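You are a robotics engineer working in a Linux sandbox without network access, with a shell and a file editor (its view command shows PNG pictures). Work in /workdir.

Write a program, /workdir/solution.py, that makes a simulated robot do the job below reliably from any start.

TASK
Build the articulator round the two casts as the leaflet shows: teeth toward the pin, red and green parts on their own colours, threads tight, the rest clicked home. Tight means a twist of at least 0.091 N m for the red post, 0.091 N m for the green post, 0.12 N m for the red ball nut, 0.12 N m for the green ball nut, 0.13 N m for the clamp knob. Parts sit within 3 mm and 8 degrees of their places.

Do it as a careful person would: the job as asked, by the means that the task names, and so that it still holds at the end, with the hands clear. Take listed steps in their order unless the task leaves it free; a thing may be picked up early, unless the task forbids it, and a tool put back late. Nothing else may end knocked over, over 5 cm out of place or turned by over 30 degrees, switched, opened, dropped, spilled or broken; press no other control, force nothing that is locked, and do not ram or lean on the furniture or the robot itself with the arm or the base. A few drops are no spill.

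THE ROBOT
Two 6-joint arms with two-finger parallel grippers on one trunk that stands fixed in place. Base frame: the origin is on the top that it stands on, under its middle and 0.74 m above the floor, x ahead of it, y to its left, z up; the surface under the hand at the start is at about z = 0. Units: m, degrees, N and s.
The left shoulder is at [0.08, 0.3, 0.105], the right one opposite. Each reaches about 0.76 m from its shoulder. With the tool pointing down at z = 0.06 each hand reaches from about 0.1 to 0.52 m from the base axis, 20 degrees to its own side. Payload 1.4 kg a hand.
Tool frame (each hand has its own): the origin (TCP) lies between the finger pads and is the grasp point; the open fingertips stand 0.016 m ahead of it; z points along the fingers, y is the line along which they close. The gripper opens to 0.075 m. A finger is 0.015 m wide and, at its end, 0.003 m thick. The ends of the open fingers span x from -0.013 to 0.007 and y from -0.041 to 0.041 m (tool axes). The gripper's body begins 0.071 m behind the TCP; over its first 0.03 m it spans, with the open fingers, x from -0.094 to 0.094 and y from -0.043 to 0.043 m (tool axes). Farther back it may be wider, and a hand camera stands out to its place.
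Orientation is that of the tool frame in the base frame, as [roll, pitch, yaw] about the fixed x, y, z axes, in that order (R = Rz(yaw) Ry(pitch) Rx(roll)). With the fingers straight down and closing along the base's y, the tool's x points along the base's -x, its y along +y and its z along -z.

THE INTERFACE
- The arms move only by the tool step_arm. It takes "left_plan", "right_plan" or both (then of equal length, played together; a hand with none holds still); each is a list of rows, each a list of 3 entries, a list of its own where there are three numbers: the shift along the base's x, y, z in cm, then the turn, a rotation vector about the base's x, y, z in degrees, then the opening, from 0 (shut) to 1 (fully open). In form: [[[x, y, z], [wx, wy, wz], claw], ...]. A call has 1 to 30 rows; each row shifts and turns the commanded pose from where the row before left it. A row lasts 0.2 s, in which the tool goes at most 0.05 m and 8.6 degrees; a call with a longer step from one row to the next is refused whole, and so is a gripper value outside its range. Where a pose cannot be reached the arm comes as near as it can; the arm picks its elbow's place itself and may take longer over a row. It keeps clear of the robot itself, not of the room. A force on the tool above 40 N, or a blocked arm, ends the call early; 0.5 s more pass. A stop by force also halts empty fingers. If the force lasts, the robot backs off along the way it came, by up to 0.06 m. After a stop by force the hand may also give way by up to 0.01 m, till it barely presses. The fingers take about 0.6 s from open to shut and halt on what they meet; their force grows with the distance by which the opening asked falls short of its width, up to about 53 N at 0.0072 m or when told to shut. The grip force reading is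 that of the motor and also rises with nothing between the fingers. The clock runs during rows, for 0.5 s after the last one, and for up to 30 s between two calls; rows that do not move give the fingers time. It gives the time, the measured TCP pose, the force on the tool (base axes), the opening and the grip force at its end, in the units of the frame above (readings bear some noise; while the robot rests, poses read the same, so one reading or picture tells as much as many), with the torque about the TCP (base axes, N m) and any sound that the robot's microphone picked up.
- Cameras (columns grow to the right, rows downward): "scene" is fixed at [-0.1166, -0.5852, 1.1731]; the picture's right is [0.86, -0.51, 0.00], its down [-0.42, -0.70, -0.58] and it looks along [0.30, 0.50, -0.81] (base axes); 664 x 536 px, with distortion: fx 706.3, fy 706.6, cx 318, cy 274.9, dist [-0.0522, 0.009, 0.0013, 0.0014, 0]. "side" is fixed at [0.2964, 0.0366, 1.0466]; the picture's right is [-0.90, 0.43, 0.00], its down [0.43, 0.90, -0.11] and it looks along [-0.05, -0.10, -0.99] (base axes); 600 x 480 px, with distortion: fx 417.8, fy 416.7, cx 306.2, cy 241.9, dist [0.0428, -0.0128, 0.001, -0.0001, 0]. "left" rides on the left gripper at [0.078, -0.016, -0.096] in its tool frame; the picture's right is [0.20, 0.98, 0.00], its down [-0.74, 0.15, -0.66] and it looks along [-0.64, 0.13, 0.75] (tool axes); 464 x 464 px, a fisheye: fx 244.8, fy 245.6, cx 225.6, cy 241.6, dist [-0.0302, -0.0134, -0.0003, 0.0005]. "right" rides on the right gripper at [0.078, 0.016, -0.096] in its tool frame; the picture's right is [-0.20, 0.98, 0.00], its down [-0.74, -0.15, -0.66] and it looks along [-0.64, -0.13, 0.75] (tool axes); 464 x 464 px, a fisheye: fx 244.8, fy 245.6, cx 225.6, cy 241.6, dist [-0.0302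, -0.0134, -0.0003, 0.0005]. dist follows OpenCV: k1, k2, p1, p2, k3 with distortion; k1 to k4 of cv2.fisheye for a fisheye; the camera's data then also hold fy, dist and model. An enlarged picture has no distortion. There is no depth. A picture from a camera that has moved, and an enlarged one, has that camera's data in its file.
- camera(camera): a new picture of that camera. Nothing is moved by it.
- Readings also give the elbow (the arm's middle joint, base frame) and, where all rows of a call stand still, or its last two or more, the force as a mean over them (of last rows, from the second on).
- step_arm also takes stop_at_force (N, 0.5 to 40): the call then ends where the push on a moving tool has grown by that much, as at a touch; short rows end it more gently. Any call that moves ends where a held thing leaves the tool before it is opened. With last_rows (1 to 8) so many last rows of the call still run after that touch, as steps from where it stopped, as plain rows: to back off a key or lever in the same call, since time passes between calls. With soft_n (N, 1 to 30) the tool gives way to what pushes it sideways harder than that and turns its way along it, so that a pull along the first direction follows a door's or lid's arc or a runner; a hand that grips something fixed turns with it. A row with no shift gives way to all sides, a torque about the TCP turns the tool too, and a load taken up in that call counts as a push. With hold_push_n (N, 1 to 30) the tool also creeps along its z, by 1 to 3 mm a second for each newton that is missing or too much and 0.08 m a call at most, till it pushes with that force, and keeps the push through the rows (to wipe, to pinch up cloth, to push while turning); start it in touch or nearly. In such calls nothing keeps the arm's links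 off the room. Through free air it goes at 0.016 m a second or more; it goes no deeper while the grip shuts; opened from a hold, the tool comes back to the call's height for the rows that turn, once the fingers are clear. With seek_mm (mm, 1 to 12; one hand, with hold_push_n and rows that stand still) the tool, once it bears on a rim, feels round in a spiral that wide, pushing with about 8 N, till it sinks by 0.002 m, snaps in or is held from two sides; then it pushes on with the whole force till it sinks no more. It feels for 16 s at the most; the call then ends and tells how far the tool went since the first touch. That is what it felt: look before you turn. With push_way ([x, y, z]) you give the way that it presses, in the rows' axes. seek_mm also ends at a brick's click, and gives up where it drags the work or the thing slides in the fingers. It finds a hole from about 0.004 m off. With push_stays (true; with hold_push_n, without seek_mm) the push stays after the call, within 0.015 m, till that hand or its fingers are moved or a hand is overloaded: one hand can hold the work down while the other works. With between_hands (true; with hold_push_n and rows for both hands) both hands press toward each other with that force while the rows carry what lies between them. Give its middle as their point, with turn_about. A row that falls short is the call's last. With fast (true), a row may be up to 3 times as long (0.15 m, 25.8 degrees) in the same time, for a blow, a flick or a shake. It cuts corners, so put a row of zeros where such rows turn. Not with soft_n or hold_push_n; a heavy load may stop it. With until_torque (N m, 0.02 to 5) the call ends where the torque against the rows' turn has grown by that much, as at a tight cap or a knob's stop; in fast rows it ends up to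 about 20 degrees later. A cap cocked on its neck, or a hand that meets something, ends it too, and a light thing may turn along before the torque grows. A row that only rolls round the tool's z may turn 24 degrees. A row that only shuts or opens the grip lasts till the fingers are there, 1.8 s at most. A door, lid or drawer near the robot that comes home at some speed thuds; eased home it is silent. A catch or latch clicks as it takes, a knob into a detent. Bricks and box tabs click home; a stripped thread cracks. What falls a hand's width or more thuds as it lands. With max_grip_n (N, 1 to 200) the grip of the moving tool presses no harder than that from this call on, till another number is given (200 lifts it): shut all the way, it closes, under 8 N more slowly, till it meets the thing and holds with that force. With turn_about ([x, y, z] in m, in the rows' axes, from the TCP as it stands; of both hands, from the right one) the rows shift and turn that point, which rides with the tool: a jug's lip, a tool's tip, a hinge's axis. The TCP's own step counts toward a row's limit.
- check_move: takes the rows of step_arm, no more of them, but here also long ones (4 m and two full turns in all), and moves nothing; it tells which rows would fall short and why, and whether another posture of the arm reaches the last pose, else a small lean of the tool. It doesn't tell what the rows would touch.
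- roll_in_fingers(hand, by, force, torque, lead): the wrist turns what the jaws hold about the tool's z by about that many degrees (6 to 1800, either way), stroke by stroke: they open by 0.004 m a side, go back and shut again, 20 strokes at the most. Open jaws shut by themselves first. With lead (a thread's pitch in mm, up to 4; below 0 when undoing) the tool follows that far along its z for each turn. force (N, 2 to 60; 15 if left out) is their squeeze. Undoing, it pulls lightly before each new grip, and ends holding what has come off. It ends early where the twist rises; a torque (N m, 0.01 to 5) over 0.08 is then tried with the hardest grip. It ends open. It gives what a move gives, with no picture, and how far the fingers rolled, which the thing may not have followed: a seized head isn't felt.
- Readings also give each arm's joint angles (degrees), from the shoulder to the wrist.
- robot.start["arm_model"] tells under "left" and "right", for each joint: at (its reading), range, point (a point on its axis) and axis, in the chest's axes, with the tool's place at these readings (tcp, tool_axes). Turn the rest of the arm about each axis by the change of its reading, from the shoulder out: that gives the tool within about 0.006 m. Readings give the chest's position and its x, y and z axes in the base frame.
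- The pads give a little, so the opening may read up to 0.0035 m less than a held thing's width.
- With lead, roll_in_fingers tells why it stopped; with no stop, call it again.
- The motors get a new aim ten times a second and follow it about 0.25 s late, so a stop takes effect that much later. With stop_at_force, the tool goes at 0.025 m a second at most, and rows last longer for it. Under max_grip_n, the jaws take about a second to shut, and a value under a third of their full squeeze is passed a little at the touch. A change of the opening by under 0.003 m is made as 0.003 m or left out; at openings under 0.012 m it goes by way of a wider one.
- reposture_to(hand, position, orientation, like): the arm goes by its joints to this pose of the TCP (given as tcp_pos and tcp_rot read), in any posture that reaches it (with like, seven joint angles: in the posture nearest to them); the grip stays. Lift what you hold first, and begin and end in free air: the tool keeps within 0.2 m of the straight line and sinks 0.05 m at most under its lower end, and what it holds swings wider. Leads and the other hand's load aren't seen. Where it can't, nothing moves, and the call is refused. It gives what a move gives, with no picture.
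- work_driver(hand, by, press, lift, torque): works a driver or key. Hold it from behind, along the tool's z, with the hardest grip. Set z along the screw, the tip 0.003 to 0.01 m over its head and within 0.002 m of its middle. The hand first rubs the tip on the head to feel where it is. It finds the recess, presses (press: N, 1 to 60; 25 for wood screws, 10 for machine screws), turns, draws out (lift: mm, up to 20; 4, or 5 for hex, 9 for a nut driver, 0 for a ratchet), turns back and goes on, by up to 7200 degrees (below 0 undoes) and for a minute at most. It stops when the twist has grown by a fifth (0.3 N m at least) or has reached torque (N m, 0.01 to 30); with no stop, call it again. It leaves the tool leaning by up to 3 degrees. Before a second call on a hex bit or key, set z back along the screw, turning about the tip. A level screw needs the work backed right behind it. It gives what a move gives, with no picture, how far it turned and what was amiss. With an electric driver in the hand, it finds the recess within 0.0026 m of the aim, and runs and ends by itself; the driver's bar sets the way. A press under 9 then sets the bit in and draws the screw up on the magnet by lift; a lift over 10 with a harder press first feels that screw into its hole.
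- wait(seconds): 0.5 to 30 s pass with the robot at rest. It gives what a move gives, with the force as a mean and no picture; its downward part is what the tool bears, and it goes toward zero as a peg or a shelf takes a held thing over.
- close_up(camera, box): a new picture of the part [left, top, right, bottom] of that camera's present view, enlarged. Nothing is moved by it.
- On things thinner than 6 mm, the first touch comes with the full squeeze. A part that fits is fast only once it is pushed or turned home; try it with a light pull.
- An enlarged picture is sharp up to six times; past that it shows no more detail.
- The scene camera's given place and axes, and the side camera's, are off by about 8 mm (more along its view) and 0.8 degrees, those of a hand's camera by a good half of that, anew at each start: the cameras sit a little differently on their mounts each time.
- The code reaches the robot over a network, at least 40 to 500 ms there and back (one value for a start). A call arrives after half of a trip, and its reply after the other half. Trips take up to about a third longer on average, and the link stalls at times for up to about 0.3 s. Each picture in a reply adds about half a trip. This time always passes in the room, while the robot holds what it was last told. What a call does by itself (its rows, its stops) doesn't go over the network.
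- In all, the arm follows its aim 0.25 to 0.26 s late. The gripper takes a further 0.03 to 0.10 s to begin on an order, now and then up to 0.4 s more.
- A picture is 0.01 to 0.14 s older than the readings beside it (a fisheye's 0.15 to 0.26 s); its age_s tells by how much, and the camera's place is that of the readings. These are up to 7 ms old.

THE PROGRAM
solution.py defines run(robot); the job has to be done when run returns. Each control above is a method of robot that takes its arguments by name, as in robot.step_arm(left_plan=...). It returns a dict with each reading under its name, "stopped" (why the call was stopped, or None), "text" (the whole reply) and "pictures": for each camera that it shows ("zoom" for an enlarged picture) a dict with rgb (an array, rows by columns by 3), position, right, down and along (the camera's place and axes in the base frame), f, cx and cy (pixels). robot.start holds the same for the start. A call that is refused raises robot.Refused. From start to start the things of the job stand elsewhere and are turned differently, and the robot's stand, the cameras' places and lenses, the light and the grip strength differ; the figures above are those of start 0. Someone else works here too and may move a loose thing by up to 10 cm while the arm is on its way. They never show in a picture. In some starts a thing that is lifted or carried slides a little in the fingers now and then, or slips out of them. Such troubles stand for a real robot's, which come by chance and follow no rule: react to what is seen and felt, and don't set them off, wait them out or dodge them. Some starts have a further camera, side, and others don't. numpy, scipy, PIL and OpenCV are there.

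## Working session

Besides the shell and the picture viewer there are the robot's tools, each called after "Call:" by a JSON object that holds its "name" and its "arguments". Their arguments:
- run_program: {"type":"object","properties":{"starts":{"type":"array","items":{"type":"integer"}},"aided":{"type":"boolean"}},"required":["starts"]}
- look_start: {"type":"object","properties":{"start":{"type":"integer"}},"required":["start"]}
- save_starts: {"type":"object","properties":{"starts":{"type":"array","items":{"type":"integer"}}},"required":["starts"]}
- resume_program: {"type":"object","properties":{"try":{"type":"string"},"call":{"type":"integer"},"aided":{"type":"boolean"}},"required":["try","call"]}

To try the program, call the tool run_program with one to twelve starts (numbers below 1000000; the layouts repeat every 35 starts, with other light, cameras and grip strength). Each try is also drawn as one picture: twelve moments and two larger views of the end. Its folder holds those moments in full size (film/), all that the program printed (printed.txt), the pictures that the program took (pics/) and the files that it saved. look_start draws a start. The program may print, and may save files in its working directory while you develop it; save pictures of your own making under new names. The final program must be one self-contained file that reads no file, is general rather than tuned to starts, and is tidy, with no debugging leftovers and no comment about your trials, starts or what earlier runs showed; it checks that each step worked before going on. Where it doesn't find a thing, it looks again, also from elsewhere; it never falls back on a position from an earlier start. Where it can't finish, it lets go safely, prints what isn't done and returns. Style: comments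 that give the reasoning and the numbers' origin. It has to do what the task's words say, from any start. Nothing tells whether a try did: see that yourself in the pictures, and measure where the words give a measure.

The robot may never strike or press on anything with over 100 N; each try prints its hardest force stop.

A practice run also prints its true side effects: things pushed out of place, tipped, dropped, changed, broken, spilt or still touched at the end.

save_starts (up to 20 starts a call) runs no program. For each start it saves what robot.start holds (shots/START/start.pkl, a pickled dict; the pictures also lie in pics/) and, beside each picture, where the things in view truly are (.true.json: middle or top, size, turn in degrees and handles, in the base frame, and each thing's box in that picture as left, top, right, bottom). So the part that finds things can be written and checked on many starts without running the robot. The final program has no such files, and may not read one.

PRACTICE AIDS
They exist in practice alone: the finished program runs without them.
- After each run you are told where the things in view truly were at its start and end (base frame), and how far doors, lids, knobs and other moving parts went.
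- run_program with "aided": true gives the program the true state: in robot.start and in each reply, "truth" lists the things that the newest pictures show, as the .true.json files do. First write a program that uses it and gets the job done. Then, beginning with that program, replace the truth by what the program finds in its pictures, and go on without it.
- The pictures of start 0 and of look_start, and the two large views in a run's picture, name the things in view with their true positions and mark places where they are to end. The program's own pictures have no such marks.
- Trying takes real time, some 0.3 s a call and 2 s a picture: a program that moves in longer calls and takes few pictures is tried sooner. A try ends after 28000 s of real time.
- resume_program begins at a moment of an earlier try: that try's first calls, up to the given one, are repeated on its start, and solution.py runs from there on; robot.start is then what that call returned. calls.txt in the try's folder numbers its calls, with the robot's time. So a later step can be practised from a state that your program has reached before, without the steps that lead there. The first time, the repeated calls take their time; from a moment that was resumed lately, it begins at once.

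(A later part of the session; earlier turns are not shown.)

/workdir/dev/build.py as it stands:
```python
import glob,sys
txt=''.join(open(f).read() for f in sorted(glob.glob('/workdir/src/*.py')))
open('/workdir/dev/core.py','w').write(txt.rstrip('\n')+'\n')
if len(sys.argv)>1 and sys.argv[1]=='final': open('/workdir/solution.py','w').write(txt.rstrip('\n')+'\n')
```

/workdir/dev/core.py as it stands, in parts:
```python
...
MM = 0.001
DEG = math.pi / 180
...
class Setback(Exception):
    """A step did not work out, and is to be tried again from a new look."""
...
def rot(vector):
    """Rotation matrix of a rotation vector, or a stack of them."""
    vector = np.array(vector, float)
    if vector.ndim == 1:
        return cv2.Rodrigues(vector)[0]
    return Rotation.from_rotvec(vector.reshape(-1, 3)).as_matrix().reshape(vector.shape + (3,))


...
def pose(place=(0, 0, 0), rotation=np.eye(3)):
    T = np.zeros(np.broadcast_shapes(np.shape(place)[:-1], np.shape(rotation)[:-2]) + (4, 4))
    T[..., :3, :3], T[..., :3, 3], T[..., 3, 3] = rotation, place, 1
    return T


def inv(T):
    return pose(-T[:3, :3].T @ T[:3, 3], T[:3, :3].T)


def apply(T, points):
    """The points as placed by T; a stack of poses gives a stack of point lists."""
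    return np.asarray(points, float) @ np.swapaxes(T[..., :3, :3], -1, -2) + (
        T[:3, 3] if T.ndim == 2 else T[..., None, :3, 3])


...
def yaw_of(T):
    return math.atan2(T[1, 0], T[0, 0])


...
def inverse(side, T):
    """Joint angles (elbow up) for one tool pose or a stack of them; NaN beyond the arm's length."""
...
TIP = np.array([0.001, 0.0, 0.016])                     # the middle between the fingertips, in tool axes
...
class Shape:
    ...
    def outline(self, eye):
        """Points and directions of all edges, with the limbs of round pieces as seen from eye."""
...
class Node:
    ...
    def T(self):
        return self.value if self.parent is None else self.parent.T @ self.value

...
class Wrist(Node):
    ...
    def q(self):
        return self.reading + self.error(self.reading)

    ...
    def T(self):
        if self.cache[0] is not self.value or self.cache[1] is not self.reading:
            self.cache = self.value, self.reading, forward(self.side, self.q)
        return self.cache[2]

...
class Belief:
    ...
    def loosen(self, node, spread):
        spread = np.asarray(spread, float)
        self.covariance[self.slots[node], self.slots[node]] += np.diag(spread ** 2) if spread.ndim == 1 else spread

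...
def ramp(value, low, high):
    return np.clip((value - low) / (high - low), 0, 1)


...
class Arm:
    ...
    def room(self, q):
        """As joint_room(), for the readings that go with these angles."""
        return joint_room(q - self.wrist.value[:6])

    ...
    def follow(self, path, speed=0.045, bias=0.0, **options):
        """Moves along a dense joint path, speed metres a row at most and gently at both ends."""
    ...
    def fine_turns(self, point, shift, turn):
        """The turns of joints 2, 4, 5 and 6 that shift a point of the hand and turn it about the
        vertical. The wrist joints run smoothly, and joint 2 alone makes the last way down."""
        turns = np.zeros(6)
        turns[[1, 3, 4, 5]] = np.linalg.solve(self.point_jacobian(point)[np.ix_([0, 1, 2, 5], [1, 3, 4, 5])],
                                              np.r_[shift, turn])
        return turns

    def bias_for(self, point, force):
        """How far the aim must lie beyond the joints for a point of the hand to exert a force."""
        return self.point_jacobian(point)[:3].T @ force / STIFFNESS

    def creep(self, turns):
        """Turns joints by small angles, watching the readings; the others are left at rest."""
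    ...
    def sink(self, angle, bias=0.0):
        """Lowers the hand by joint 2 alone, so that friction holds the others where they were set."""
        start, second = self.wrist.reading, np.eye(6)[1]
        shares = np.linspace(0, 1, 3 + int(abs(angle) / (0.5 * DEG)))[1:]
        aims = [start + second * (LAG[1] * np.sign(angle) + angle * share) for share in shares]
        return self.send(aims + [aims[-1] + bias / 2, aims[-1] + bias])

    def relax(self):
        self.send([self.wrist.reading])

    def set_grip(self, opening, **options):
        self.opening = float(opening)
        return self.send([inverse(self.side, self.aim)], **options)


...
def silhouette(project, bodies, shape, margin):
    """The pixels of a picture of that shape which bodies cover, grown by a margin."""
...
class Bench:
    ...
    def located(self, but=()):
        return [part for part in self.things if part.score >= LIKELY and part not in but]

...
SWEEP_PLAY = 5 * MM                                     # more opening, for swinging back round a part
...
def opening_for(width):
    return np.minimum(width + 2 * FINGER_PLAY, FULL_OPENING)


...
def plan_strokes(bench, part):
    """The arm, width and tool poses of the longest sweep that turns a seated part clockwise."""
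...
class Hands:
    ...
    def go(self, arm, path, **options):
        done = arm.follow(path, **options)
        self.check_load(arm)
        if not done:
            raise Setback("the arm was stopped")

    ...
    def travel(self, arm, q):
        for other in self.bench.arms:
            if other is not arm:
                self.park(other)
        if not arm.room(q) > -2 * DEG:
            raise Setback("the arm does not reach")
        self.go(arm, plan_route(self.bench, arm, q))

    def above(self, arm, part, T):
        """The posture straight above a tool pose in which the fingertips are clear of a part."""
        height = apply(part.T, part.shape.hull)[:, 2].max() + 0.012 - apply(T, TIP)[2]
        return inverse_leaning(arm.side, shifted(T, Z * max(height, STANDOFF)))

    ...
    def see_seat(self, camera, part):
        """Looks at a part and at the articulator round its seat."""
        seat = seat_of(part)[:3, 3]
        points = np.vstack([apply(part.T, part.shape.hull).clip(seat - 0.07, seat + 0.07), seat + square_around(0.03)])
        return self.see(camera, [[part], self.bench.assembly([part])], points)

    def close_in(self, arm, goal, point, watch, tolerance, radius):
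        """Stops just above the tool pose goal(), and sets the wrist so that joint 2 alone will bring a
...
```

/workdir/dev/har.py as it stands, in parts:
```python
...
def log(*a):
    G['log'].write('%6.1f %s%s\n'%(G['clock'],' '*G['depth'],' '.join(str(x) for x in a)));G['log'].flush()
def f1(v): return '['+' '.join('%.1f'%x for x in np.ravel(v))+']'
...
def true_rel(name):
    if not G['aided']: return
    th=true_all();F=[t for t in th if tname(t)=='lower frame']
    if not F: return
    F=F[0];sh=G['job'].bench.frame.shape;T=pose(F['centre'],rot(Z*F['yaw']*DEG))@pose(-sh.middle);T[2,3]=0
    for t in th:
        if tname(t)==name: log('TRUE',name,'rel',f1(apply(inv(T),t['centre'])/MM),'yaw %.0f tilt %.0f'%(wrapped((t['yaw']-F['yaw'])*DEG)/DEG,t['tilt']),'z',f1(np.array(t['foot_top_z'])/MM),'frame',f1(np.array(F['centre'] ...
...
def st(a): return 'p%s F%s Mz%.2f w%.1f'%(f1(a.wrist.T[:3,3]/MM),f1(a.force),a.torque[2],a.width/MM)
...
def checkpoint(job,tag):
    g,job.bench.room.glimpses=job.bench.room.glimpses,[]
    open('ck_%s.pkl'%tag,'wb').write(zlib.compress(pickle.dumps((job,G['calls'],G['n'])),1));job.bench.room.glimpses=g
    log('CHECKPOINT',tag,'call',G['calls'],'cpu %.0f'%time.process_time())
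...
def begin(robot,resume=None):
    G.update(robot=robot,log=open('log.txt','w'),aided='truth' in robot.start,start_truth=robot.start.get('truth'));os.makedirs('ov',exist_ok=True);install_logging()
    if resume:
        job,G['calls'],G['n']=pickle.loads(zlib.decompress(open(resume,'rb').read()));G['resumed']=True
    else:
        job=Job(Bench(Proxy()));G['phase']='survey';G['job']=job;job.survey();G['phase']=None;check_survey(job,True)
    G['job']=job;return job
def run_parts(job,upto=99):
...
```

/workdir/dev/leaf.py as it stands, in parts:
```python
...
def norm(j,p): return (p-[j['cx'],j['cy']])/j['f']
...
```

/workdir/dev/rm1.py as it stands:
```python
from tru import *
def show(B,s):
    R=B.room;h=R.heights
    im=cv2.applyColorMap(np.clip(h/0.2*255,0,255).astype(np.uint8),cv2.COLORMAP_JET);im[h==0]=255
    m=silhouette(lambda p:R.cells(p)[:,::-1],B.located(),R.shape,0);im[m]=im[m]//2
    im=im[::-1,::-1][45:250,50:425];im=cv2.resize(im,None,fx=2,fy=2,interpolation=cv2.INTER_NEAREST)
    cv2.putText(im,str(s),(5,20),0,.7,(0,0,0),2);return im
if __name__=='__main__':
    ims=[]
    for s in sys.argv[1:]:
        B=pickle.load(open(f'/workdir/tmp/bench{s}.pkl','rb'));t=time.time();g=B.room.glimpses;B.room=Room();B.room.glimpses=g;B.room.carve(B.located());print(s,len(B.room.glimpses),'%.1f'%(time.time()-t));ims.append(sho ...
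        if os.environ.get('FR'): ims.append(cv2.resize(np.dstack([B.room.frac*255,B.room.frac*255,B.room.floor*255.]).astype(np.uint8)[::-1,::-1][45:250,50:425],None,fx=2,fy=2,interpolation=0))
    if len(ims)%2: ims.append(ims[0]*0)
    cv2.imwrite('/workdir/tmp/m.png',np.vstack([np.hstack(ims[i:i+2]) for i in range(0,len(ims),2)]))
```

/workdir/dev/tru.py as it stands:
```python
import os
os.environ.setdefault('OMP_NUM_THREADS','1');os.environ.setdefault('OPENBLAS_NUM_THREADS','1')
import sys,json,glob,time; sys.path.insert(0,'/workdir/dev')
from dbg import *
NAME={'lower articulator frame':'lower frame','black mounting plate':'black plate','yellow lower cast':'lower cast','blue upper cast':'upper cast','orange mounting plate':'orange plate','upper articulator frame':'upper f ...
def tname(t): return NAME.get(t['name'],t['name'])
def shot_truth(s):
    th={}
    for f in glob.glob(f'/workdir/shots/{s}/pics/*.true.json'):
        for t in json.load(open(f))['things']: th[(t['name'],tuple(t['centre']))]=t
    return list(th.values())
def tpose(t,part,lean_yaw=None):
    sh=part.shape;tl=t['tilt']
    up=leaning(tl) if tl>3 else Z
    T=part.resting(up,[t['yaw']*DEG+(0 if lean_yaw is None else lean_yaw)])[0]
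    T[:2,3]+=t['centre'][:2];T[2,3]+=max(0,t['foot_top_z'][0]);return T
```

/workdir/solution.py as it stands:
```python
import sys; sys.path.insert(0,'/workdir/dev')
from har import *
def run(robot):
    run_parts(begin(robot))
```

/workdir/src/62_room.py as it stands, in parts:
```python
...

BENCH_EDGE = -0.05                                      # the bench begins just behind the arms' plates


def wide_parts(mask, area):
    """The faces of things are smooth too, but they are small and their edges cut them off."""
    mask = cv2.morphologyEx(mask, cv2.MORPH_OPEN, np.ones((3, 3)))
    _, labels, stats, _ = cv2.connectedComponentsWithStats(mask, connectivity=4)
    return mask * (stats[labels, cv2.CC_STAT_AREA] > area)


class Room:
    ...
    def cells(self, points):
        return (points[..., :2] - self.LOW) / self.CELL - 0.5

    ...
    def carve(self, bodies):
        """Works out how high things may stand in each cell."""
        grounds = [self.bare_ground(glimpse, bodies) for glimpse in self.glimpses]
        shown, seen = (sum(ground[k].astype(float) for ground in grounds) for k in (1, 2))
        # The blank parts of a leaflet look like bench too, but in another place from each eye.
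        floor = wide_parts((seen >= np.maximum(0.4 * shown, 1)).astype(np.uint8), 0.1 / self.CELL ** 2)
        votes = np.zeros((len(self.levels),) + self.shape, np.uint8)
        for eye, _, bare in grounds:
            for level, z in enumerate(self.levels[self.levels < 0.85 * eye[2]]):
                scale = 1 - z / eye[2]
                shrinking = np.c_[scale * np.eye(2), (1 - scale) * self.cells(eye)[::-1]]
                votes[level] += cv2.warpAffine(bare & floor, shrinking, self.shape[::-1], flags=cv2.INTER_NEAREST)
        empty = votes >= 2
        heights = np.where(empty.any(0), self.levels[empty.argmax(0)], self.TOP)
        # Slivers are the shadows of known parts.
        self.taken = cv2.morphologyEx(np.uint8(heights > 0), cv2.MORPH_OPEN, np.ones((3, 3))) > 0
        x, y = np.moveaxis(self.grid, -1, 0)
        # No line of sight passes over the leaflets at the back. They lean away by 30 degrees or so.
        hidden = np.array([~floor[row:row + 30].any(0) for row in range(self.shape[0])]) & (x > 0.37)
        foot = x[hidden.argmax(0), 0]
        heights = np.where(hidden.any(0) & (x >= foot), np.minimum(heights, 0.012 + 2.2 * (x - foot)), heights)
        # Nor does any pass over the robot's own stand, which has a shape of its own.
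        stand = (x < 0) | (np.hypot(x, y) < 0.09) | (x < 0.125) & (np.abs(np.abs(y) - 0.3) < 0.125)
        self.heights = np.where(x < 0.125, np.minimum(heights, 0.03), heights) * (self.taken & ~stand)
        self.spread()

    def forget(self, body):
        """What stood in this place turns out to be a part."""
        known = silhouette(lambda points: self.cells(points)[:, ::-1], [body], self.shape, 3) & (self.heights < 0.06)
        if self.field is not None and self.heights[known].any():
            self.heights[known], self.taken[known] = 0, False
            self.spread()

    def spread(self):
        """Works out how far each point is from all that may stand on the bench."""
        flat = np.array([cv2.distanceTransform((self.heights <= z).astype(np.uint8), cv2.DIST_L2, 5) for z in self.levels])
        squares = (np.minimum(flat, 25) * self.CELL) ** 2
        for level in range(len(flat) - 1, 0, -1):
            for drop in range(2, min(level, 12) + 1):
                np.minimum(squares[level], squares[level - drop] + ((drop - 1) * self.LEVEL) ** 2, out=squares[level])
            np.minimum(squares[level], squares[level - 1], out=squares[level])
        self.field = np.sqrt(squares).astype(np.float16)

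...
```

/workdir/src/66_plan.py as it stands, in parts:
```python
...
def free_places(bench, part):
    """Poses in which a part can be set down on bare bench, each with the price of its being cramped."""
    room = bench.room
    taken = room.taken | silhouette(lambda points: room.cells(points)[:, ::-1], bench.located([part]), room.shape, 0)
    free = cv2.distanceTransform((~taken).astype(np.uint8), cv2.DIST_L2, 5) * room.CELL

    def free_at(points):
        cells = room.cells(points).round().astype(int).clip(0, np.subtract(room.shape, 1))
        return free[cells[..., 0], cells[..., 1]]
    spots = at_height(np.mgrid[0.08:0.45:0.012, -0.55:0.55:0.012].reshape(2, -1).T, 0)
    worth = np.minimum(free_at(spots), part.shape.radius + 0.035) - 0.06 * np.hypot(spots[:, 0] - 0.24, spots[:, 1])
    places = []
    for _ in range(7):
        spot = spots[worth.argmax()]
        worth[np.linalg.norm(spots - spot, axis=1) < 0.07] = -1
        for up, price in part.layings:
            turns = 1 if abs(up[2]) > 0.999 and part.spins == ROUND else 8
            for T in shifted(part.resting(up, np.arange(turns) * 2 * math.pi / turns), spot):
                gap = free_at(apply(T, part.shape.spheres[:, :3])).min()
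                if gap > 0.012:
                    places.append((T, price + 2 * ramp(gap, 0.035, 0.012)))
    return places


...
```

View /workdir/tmp/m.png

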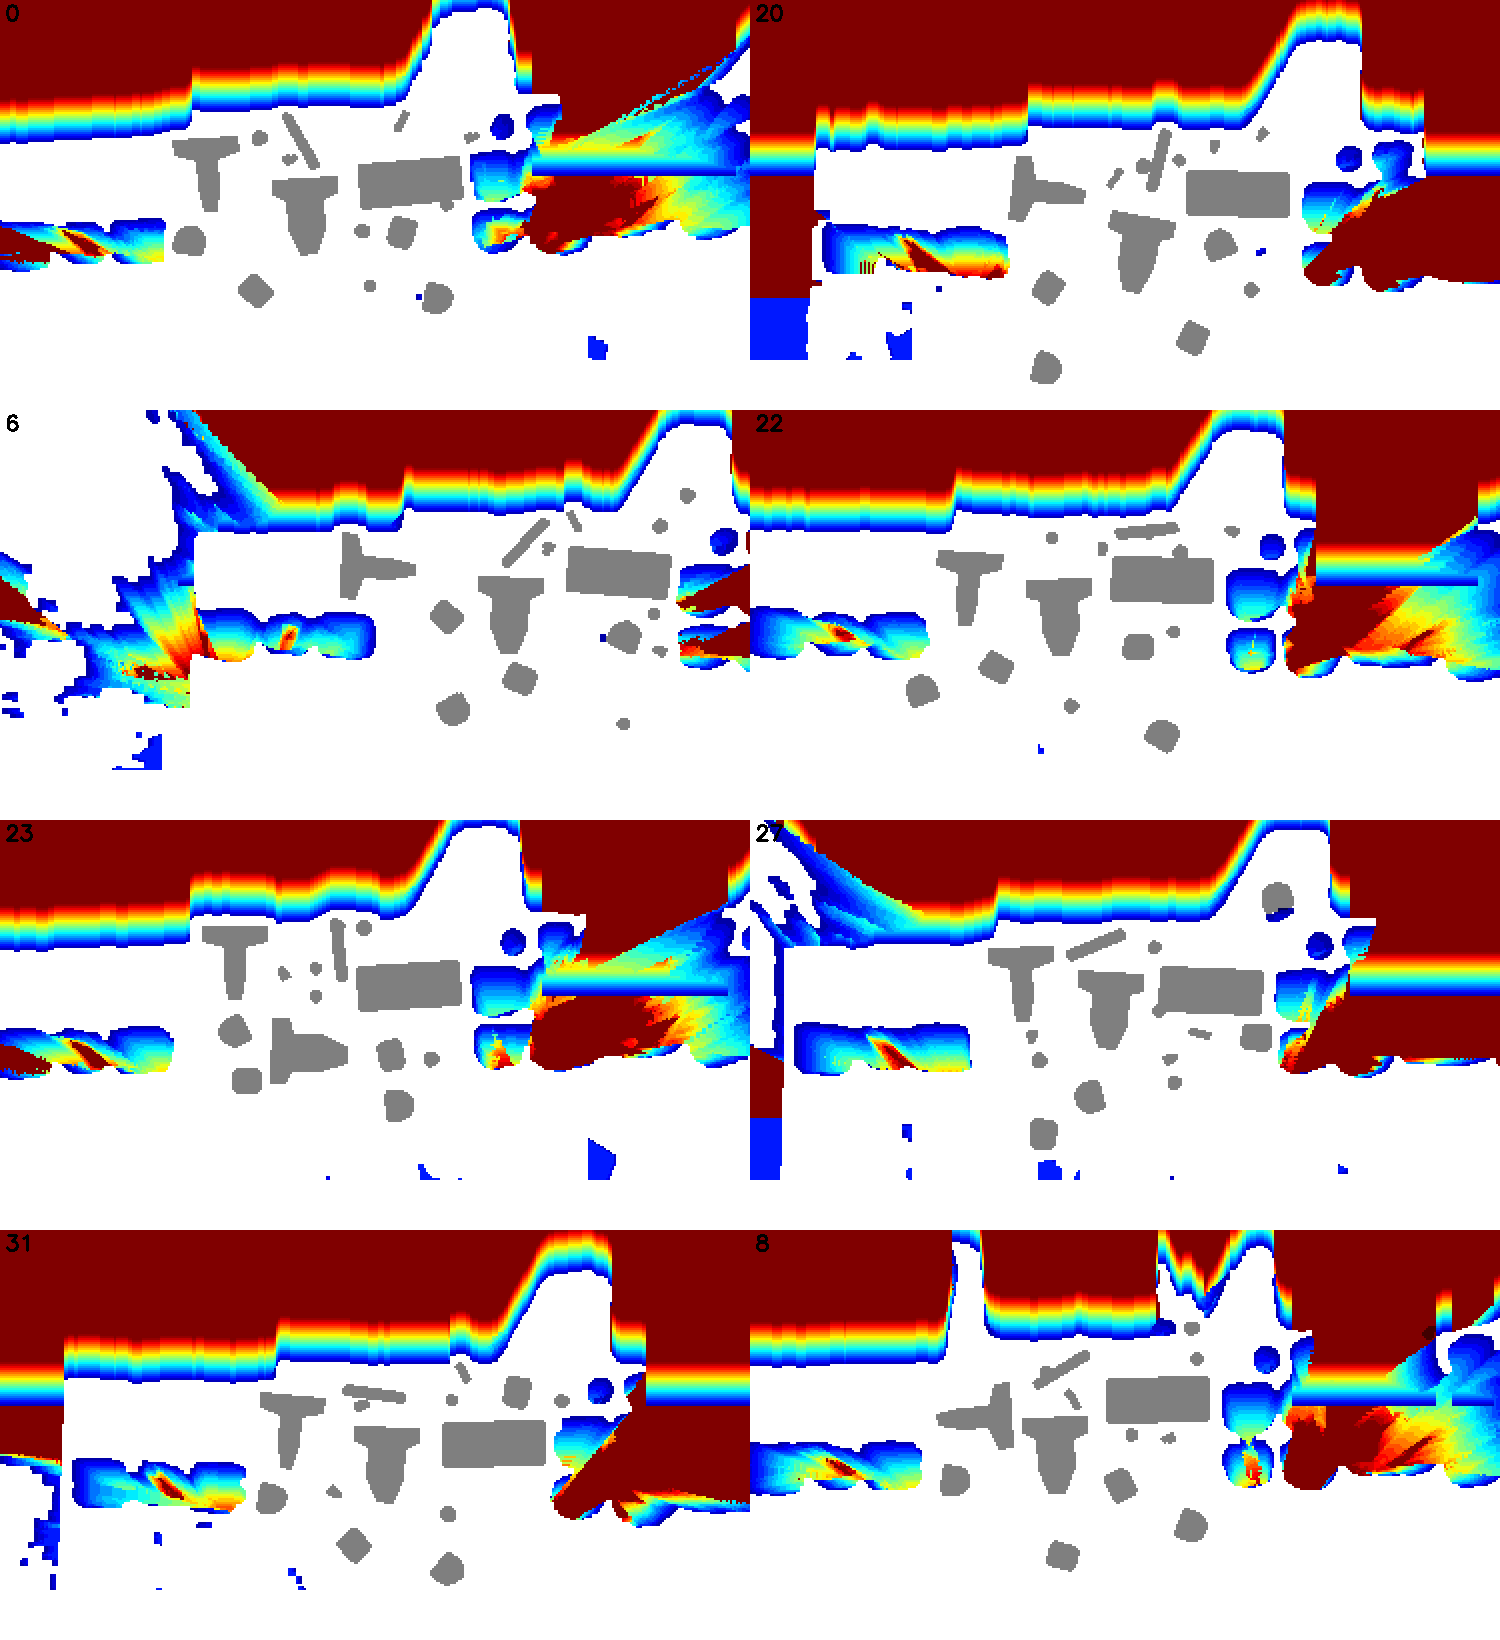

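```bash
cd /workdir && python3 - <<'E'
s=open('src/62_room.py').read()
a=s.index('        # Slivers are');b=s.index('    def forget')
s=s[:a]+'''        x, y = np.moveaxis(self.grid, -1, 0)
        # No line of sight passes over the leaflets at the back, behind whose foot no bench shows for
        # 0.12 m. They lean away by 30 degrees or so, and are far wider than any gap in that foot.
        hidden = np.array([floor[row - 1] & ~floor[row:row + 30].any(0) for row in range(len(x))]) & (x > 0.37)
        foot = ndimage.grey_opening(np.where(hidden.any(0), x[hidden.argmax(0), 0], 0.6), 20)
        heights = np.where(x >= foot, 0.012 + 2.2 * (x - foot), np.minimum(heights, TALLEST))
        # Slivers are the shadows of known parts, and the robot's own stand has a shape of its own.
        self.taken = cv2.morphologyEx(np.uint8(heights > 0), cv2.MORPH_OPEN, np.ones((3, 3))) > 0
        stand = (x < 0) | (np.hypot(x, y) < 0.09) | (x < 0.125) & (np.abs(np.abs(y) - 0.3) < 0.125)
        self.heights = np.where(x < 0.125, np.minimum(heights, 0.03), heights) * (self.taken & ~stand)
        self.spread()

'''+s[b:]
s=s.replace("0.4 * shown","0.55 * shown")
s=s.replace("BENCH_EDGE = -0.05                                      # the bench begins just behind the arms' plates\n","BENCH_EDGE = -0.05                                      # the bench begins just behind the arms' plates\nTALLEST = 0.16                                          # of the other tools on it, by the scene pictures\n")
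open('src/62_room.py','w').write(s)
E
python3 dev/build.py && cd dev && python3 rm1.py 0 20 6 23 27 8
```

```text
0 32 1.2
20 32 1.1
6 32 1.1
23 31 1.0
27 31 1.1
8 31 1.0
```

View /workdir/tmp/m.png

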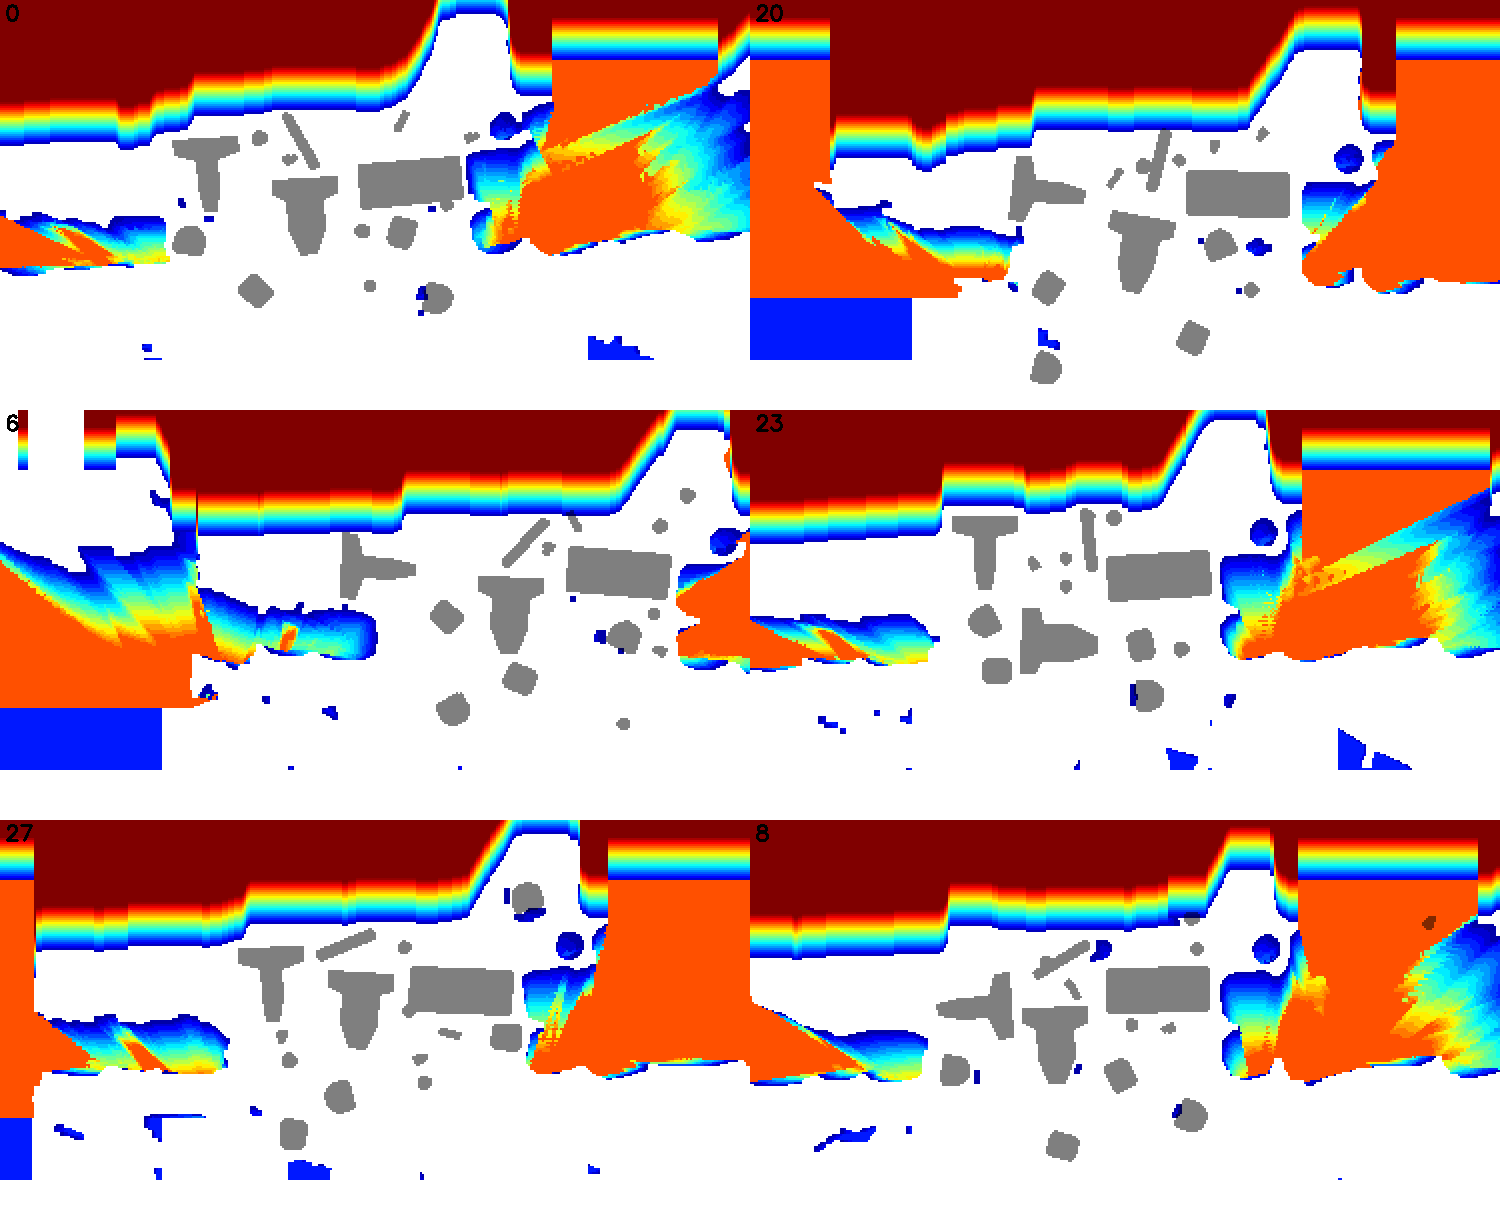

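```bash
cd /workdir && python3 - <<'E'
s=open('src/62_room.py').read()
s=s.replace('''        floor = wide_parts((seen >= np.maximum(0.55 * shown, 1)).astype(np.uint8), 0.1 / self.CELL ** 2)
''','''        x, y = np.moveaxis(self.grid, -1, 0)
        floor = wide_parts(np.uint8(seen >= np.maximum((0.3 + 0.22 * ramp(x, 0.36, 0.42)) * shown, 1)), 0.1 / self.CELL ** 2)
''')
s=s.replace('''self.TOP)
        x, y = np.moveaxis(self.grid, -1, 0)
''','''self.TOP)
''')
s=s.replace("0.6), 20)\n","0.6), 20) + self.CELL\n")
s=s.replace('''(self.taken & ~stand)
        self.spread()
''','''(self.taken & ~stand)
        self.forget(bodies)
''')
a=s.index('    def forget');b=s.index("        flat = np.array([cv2.dist")
s=s[:a]+'''    def outline(self, bodies, margin):
        return silhouette(lambda points: self.cells(points)[:, ::-1], bodies, self.shape, margin)

    def forget(self, parts):
        """Takes known parts and their shadows off the map, and works out the distances from the rest."""
        known = self.outline(parts, 1) & (self.heights < 0.07) | self.outline(parts, 3) & (self.heights < 0.02)
        self.heights[known], self.taken[known] = 0, False
'''+s[b:]
open('src/62_room.py','w').write(s)
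s=open('src/66_plan.py').read()
s=s.replace("silhouette(lambda points: room.cells(points)[:, ::-1], bench.located([part]), room.shape, 0)","room.outline(bench.located([part]), 0)")
open('src/66_plan.py','w').write(s)
E
python3 dev/build.py && cd dev && python3 rm1.py 0 20 6 23 27 8; grep -n "tighten\|follow\|TRUE" ../runs/018_start20/log.txt | cut -c1-150 | head -30
```

```text
0 32 1.2
20 32 1.0
6 32 1.1
23 31 1.0
27 31 1.1
8 31 1.1
74: 231.8  TRUE red post rel [-50.1 56.6 60.0] yaw -84 tilt 0 z [20.0 99.0] frame [218.0 -23.0] -98.0
81: 240.7 TRUE red post rel [-50.1 56.6 60.0] yaw -83 tilt 0 z [20.0 99.0] frame [218.0 -23.0] -98.0
83: 240.7 TRUE red post rel [-50.1 56.6 60.0] yaw -83 tilt 0 z [20.0 99.0] frame [218.0 -23.0] -98.0
84: 240.7 tighten red post
95: 265.5  follow = p[280.8 12.4 69.7] F[6.8 5.8 7.9] Mz0.15 w14.5
108: 285.4  follow = p[281.6 12.0 66.4] F[6.5 5.9 7.2] Mz0.12 w15.0
117: 302.9  follow = p[280.5 12.9 65.6] F[6.6 4.6 7.3] Mz0.15 w15.0
130: 322.8  follow = p[280.7 12.7 66.0] F[6.2 4.5 7.0] Mz0.10 w15.0
143: 342.3  follow = p[282.2 12.1 66.1] F[7.0 5.6 7.2] Mz0.09 w15.0
156: 362.3  follow = p[282.5 11.7 63.8] F[6.3 4.9 6.8] Mz0.10 w14.7
163: 377.9  follow = p[282.2 11.9 64.6] F[6.2 5.6 6.6] Mz0.11 w14.5
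176: 398.2  follow = p[283.8 11.5 63.3] F[6.8 5.3 6.7] Mz0.16 w15.0
189: 418.1  follow = p[283.8 11.8 63.5] F[4.2 2.6 6.5] Mz0.16 w15.0
202: 438.3  follow = p[284.8 11.7 63.2] F[6.6 4.5 7.2] Mz0.13 w15.0
215: 458.4  follow = p[285.7 11.4 62.9] F[6.7 4.9 7.4] Mz0.11 w15.0
228: 478.4  follow = p[285.4 11.5 62.9] F[7.1 4.9 7.8] Mz0.10 w15.0
241: 500.0  follow = p[283.4 11.9 61.7] F[7.2 5.9 7.5] Mz0.21 w14.7
255: 517.3  follow = p[283.2 17.6 63.1] F[4.7 7.5 4.8] Mz-0.24 w14.7
258: 522.1 TRUE red post rel [-49.6 55.4 56.0] yaw -84 tilt 0 z [16.0 95.0] frame [214.0 -2.0] -113.0
```

View /workdir/tmp/m.png

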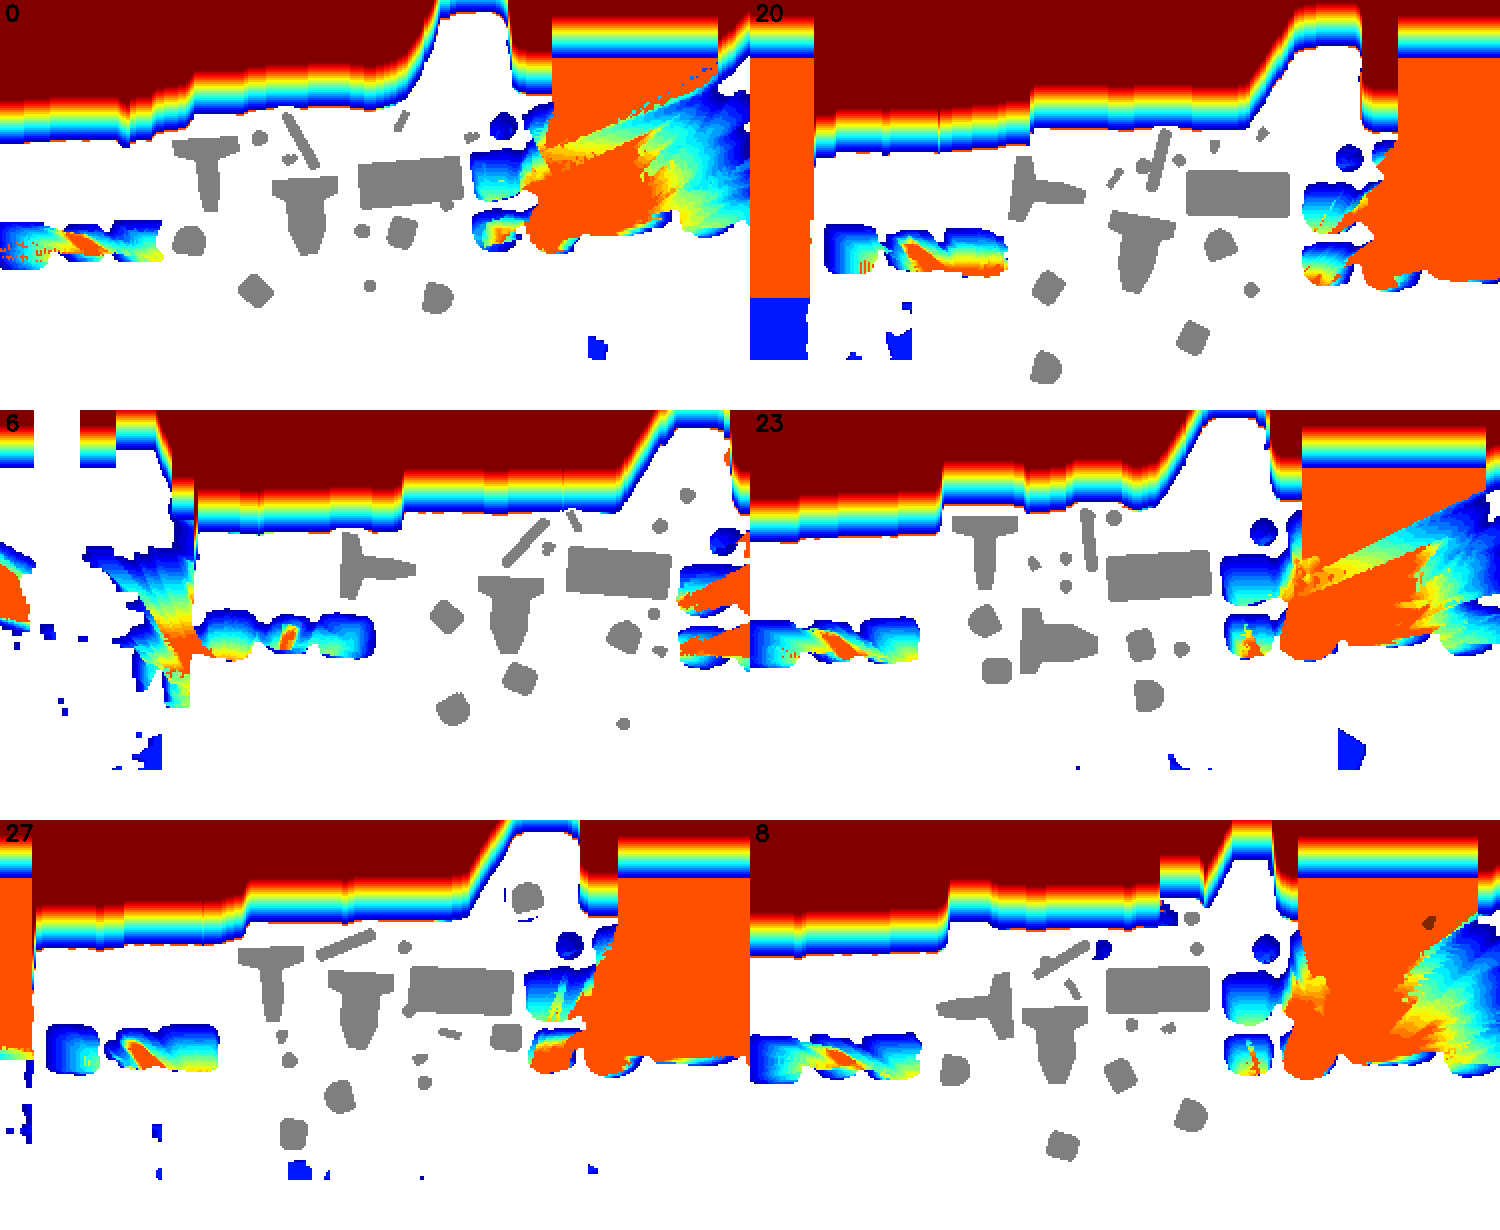

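```bash
cd /workdir && python3 - <<'E'
s=open('src/62_room.py').read()
s=s.replace("0.6), 20) + self.CELL\n","0.6), 20)\n")
s=s.replace("np.where(x >= foot, 0.012 + 2.2 * (x - foot), np.minimum(heights, TALLEST))","np.where(x > foot - 0.01, np.maximum(2.2 * (x - foot), 0), np.minimum(heights, TALLEST))")
open('src/62_room.py','w').write(s)
E
python3 dev/build.py
cat > solution.py <<'E'
import sys; sys.path.insert(0,'/workdir/dev')
from har import *
def tighten(self, part):
    checkpoint(self,'T')
    arm, width, tools = plan_strokes(self.bench, part)
    sweep, opening = inv(part.T) @ tools, float(opening_for(width + SWEEP_PLAY))
    log('SWEEP',len(sweep)*5-5,arm.side)
    arm.opening = opening
    def watch():
        self.belief.loosen(part, [0, 0, 0.5 * MM, 0, 0, 0])
        self.belief.loosen(self.bench.frame, [1 * MM, 1 * MM, 0, 0, 0, 2 * DEG])
        self.see_seat(arm.camera, part)
    def upright(): return pose(part.T[:3, 3], place[:3, :3])
    place = part.T
    self.travel(arm, self.above(arm, part, tools[0]))
    watch()
    def stroke(grip,n,force=0):
        arm.set_grip(0, max_grip_n=grip);g=arm.reply[arm.side+'_grip_force']
        held = inv(upright()) @ arm.wrist.T;y0=yaw_of(arm.wrist.T)
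        turns = -np.arange(n) * 5 * DEG
        path = inverse(arm.side, upright() @ pose(np.outer(turns / (2 * math.pi), Z * MM), rot(np.outer(turns, Z))) @ held)
        path = path[arm.room(path) > -1 * DEG]
        arm.follow(path, bias=arm.bias_for(part.T[:3, 3], -force * Z))
        log('STROKE grip',grip,g,'turned %.0f'%(-(yaw_of(arm.wrist.T)-y0)/DEG%360),'lead',f1((inverse(arm.side,arm.aim)-arm.wrist.reading)/DEG),st(arm))
        arm.relax();arm.set_grip(opening);true_rel(part.name)
        back = inverse(arm.side, upright() @ sweep[::-1])
        self.go(arm, back[np.abs(back[:, 5] - arm.wrist.q[5]).argmin():], speed=0.12, fast=True)
        watch()
        here, there = apply(arm.wrist.T, TIP), apply(upright() @ sweep[0], TIP)
        log('miss',f1((there-here)/MM))
        if np.linalg.norm(there-here)>1.5*MM: arm.creep(arm.fine_turns(here,there-here,0)*(0,1,0,1,1,0))
    arm.sink(self.close_in(arm, lambda: upright() @ sweep[0], TIP, watch, 0.6 * MM, 0.0))
    for k in range(int(2000/(5*len(sweep)))+1): stroke(8,len(sweep),2)
    checkpoint(self,'U')
    for g in (5,8,11,14,18,22,27,33,40): stroke(g,5)
    raise Setback('end')
Hands.tighten=tighten
def run(robot):
    run_parts(begin(robot))
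E
```

```text
(no output)
```

Call:
{"name": "run_program", "arguments": {"starts": [20,0], "aided": true}}

```text
start 20: the program ran to its end; ended at 593 s after 497 calls; force stops 0; side effects: none; picture: runs/019_start20/film.png
truly, at the start (base frame, m): lower articulator frame middle [0.218, -0.023, 0.014], turned -98.0 degrees; black mounting plate middle [0.148, 0.153, 0.007], turned 148.0 degrees; yellow lower cast middle [-0.014, 0.152, 0.017], turned -15.0 degrees; blue upper cast middle [0.24, -0.185, 0.021], turned 109.0 degrees; orange mounting plate middle [0.054, -0.137, 0.015], turned 156.0 degrees; cross bar middle [0.405, -0.06, 0.004], turned -12.0 degrees; upper articulator frame middle [0.337, 0.158, 0.01], turned -6.0 degrees; guide pin middle [0.364, -0.304, 0.061], turned -90.0 degrees; pin table middle [0.393, -0.031, 0.005], turned -119.0 degrees; red post middle [0.364, -0.136, 0.05], turned -90.0 degrees; green post middle [0.364, -0.178, 0.05], turned -90.0 degrees; red ball nut middle [0.459, -0.264, 0.009], turned 139.0 degrees; green ball nut middle [0.436, -0.171, 0.009], turned -177.0 degrees; clamp knob middle [0.151, -0.251, 0.007], turned 129.0 degrees; joint cap middle [0.238, -0.259, 0.006], turned 161.0 degrees; joint cap middle [0.406, -0.101, 0.006], turned 59.0 degrees
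truly, at the end (base frame, m): lower articulator frame middle [0.221, -0.019, 0.014], turned -100.0 degrees; black mounting plate middle [0.148, 0.153, 0.007], turned 148.0 degrees; yellow lower cast middle [-0.014, 0.152, 0.017], turned -15.0 degrees; blue upper cast middle [0.24, -0.185, 0.021], turned 109.0 degrees; orange mounting plate middle [0.054, -0.137, 0.015], turned 156.0 degrees; cross bar middle [0.405, -0.06, 0.004], turned -12.0 degrees; upper articulator frame middle [0.337, 0.158, 0.01], turned -6.0 degrees; guide pin middle [0.364, -0.304, 0.061], turned -90.0 degrees; pin table middle [0.393, -0.031, 0.005], turned -119.0 degrees; red post middle [0.29, 0.02, 0.056], turned -59.0 degrees; green post middle [0.364, -0.178, 0.05], turned -90.0 degrees; red ball nut middle [0.459, -0.264, 0.009], turned 139.0 degrees; green ball nut middle [0.436, -0.171, 0.009], turned -177.0 degrees; clamp knob middle [0.151, -0.251, 0.007], turned 129.0 degrees; joint cap middle [0.238, -0.259, 0.006], turned 161.0 degrees; joint cap middle [0.406, -0.101, 0.006], turned 59.0 degrees
FAIL red post    try: job.install(p)
         ~~~~~~~~~~~^^^
  File "/workdir/dev/core.py", line 2248, in install
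    arm = self.tighten(part)
  File "/workdir/dev/har.py", line 47, in g
    try: r=f(*a,**k)
           ~^^^^^^^^
  File "solution.py", line 36, in tighten
    raise Setback('end')
core.Setback: end

start 0: the program ran to its end; ended at 689 s after 510 calls; force stops 0; side effects: none; picture: runs/019_start0/film.png
truly, at the start (base frame, m): lower articulator frame middle [0.3, 0.13, 0.014], turned -90.0 degrees; black mounting plate middle [0.155, 0.236, 0.007], turned 43.0 degrees; yellow lower cast middle [0.26, 0.365, 0.017], turned 82.0 degrees; blue upper cast middle [0.12, -0.125, 0.021], turned -12.0 degrees; orange mounting plate middle [0.259, -0.059, 0.015], turned 162.0 degrees; cross bar middle [0.45, 0.133, 0.004], turned -153.0 degrees; upper articulator frame middle [0.392, 0.321, 0.01], turned -89.0 degrees; guide pin middle [0.387, -0.166, 0.061], turned -88.0 degrees; pin table middle [0.461, 0.216, 0.005], turned 112.0 degrees; red post middle [0.381, 0.002, 0.05], turned -88.0 degrees; green post middle [0.382, -0.04, 0.05], turned -88.0 degrees; red ball nut middle [0.416, 0.155, 0.009], turned -72.0 degrees; green ball nut middle [0.452, -0.232, 0.009], turned -77.0 degrees; clamp knob middle [0.266, 0.02, 0.007], turned 85.0 degrees; joint cap middle [0.311, -0.153, 0.011], turned -154.0 degrees; joint cap middle [0.155, 0.01, 0.006], turned 154.0 degrees
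truly, at the end (base frame, m): lower articulator frame middle [0.3, 0.132, 0.014], turned -87.0 degrees; black mounting plate middle [0.155, 0.236, 0.007], turned 43.0 degrees; yellow lower cast middle [0.26, 0.365, 0.017], turned 82.0 degrees; blue upper cast middle [0.12, -0.125, 0.021], turned -12.0 degrees; orange mounting plate middle [0.259, -0.059, 0.015], turned 162.0 degrees; cross bar middle [0.45, 0.133, 0.004], turned -153.0 degrees; upper articulator frame middle [0.392, 0.321, 0.01], turned -89.0 degrees; guide pin middle [0.387, -0.166, 0.061], turned -88.0 degrees; pin table middle [0.461, 0.216, 0.005], turned 112.0 degrees; red post middle [0.358, 0.185, 0.056], turned 159.0 degrees; green post middle [0.383, -0.04, 0.05], turned -88.0 degrees; red ball nut middle [0.416, 0.155, 0.009], turned -72.0 degrees; green ball nut middle [0.452, -0.232, 0.009], turned -77.0 degrees; clamp knob middle [0.266, 0.02, 0.007], turned 85.0 degrees; joint cap middle [0.311, -0.153, 0.011], turned -154.0 degrees; joint cap middle [0.155, 0.01, 0.006], turned 154.0 degrees
FAIL red post    try: job.install(p)
         ~~~~~~~~~~~^^^
  File "/workdir/dev/core.py", line 2248, in install
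    arm = self.tighten(part)
  File "/workdir/dev/har.py", line 47, in g
    try: r=f(*a,**k)
           ~^^^^^^^^
  File "solution.py", line 36, in tighten
    raise Setback('end')
core.Setback: end
```

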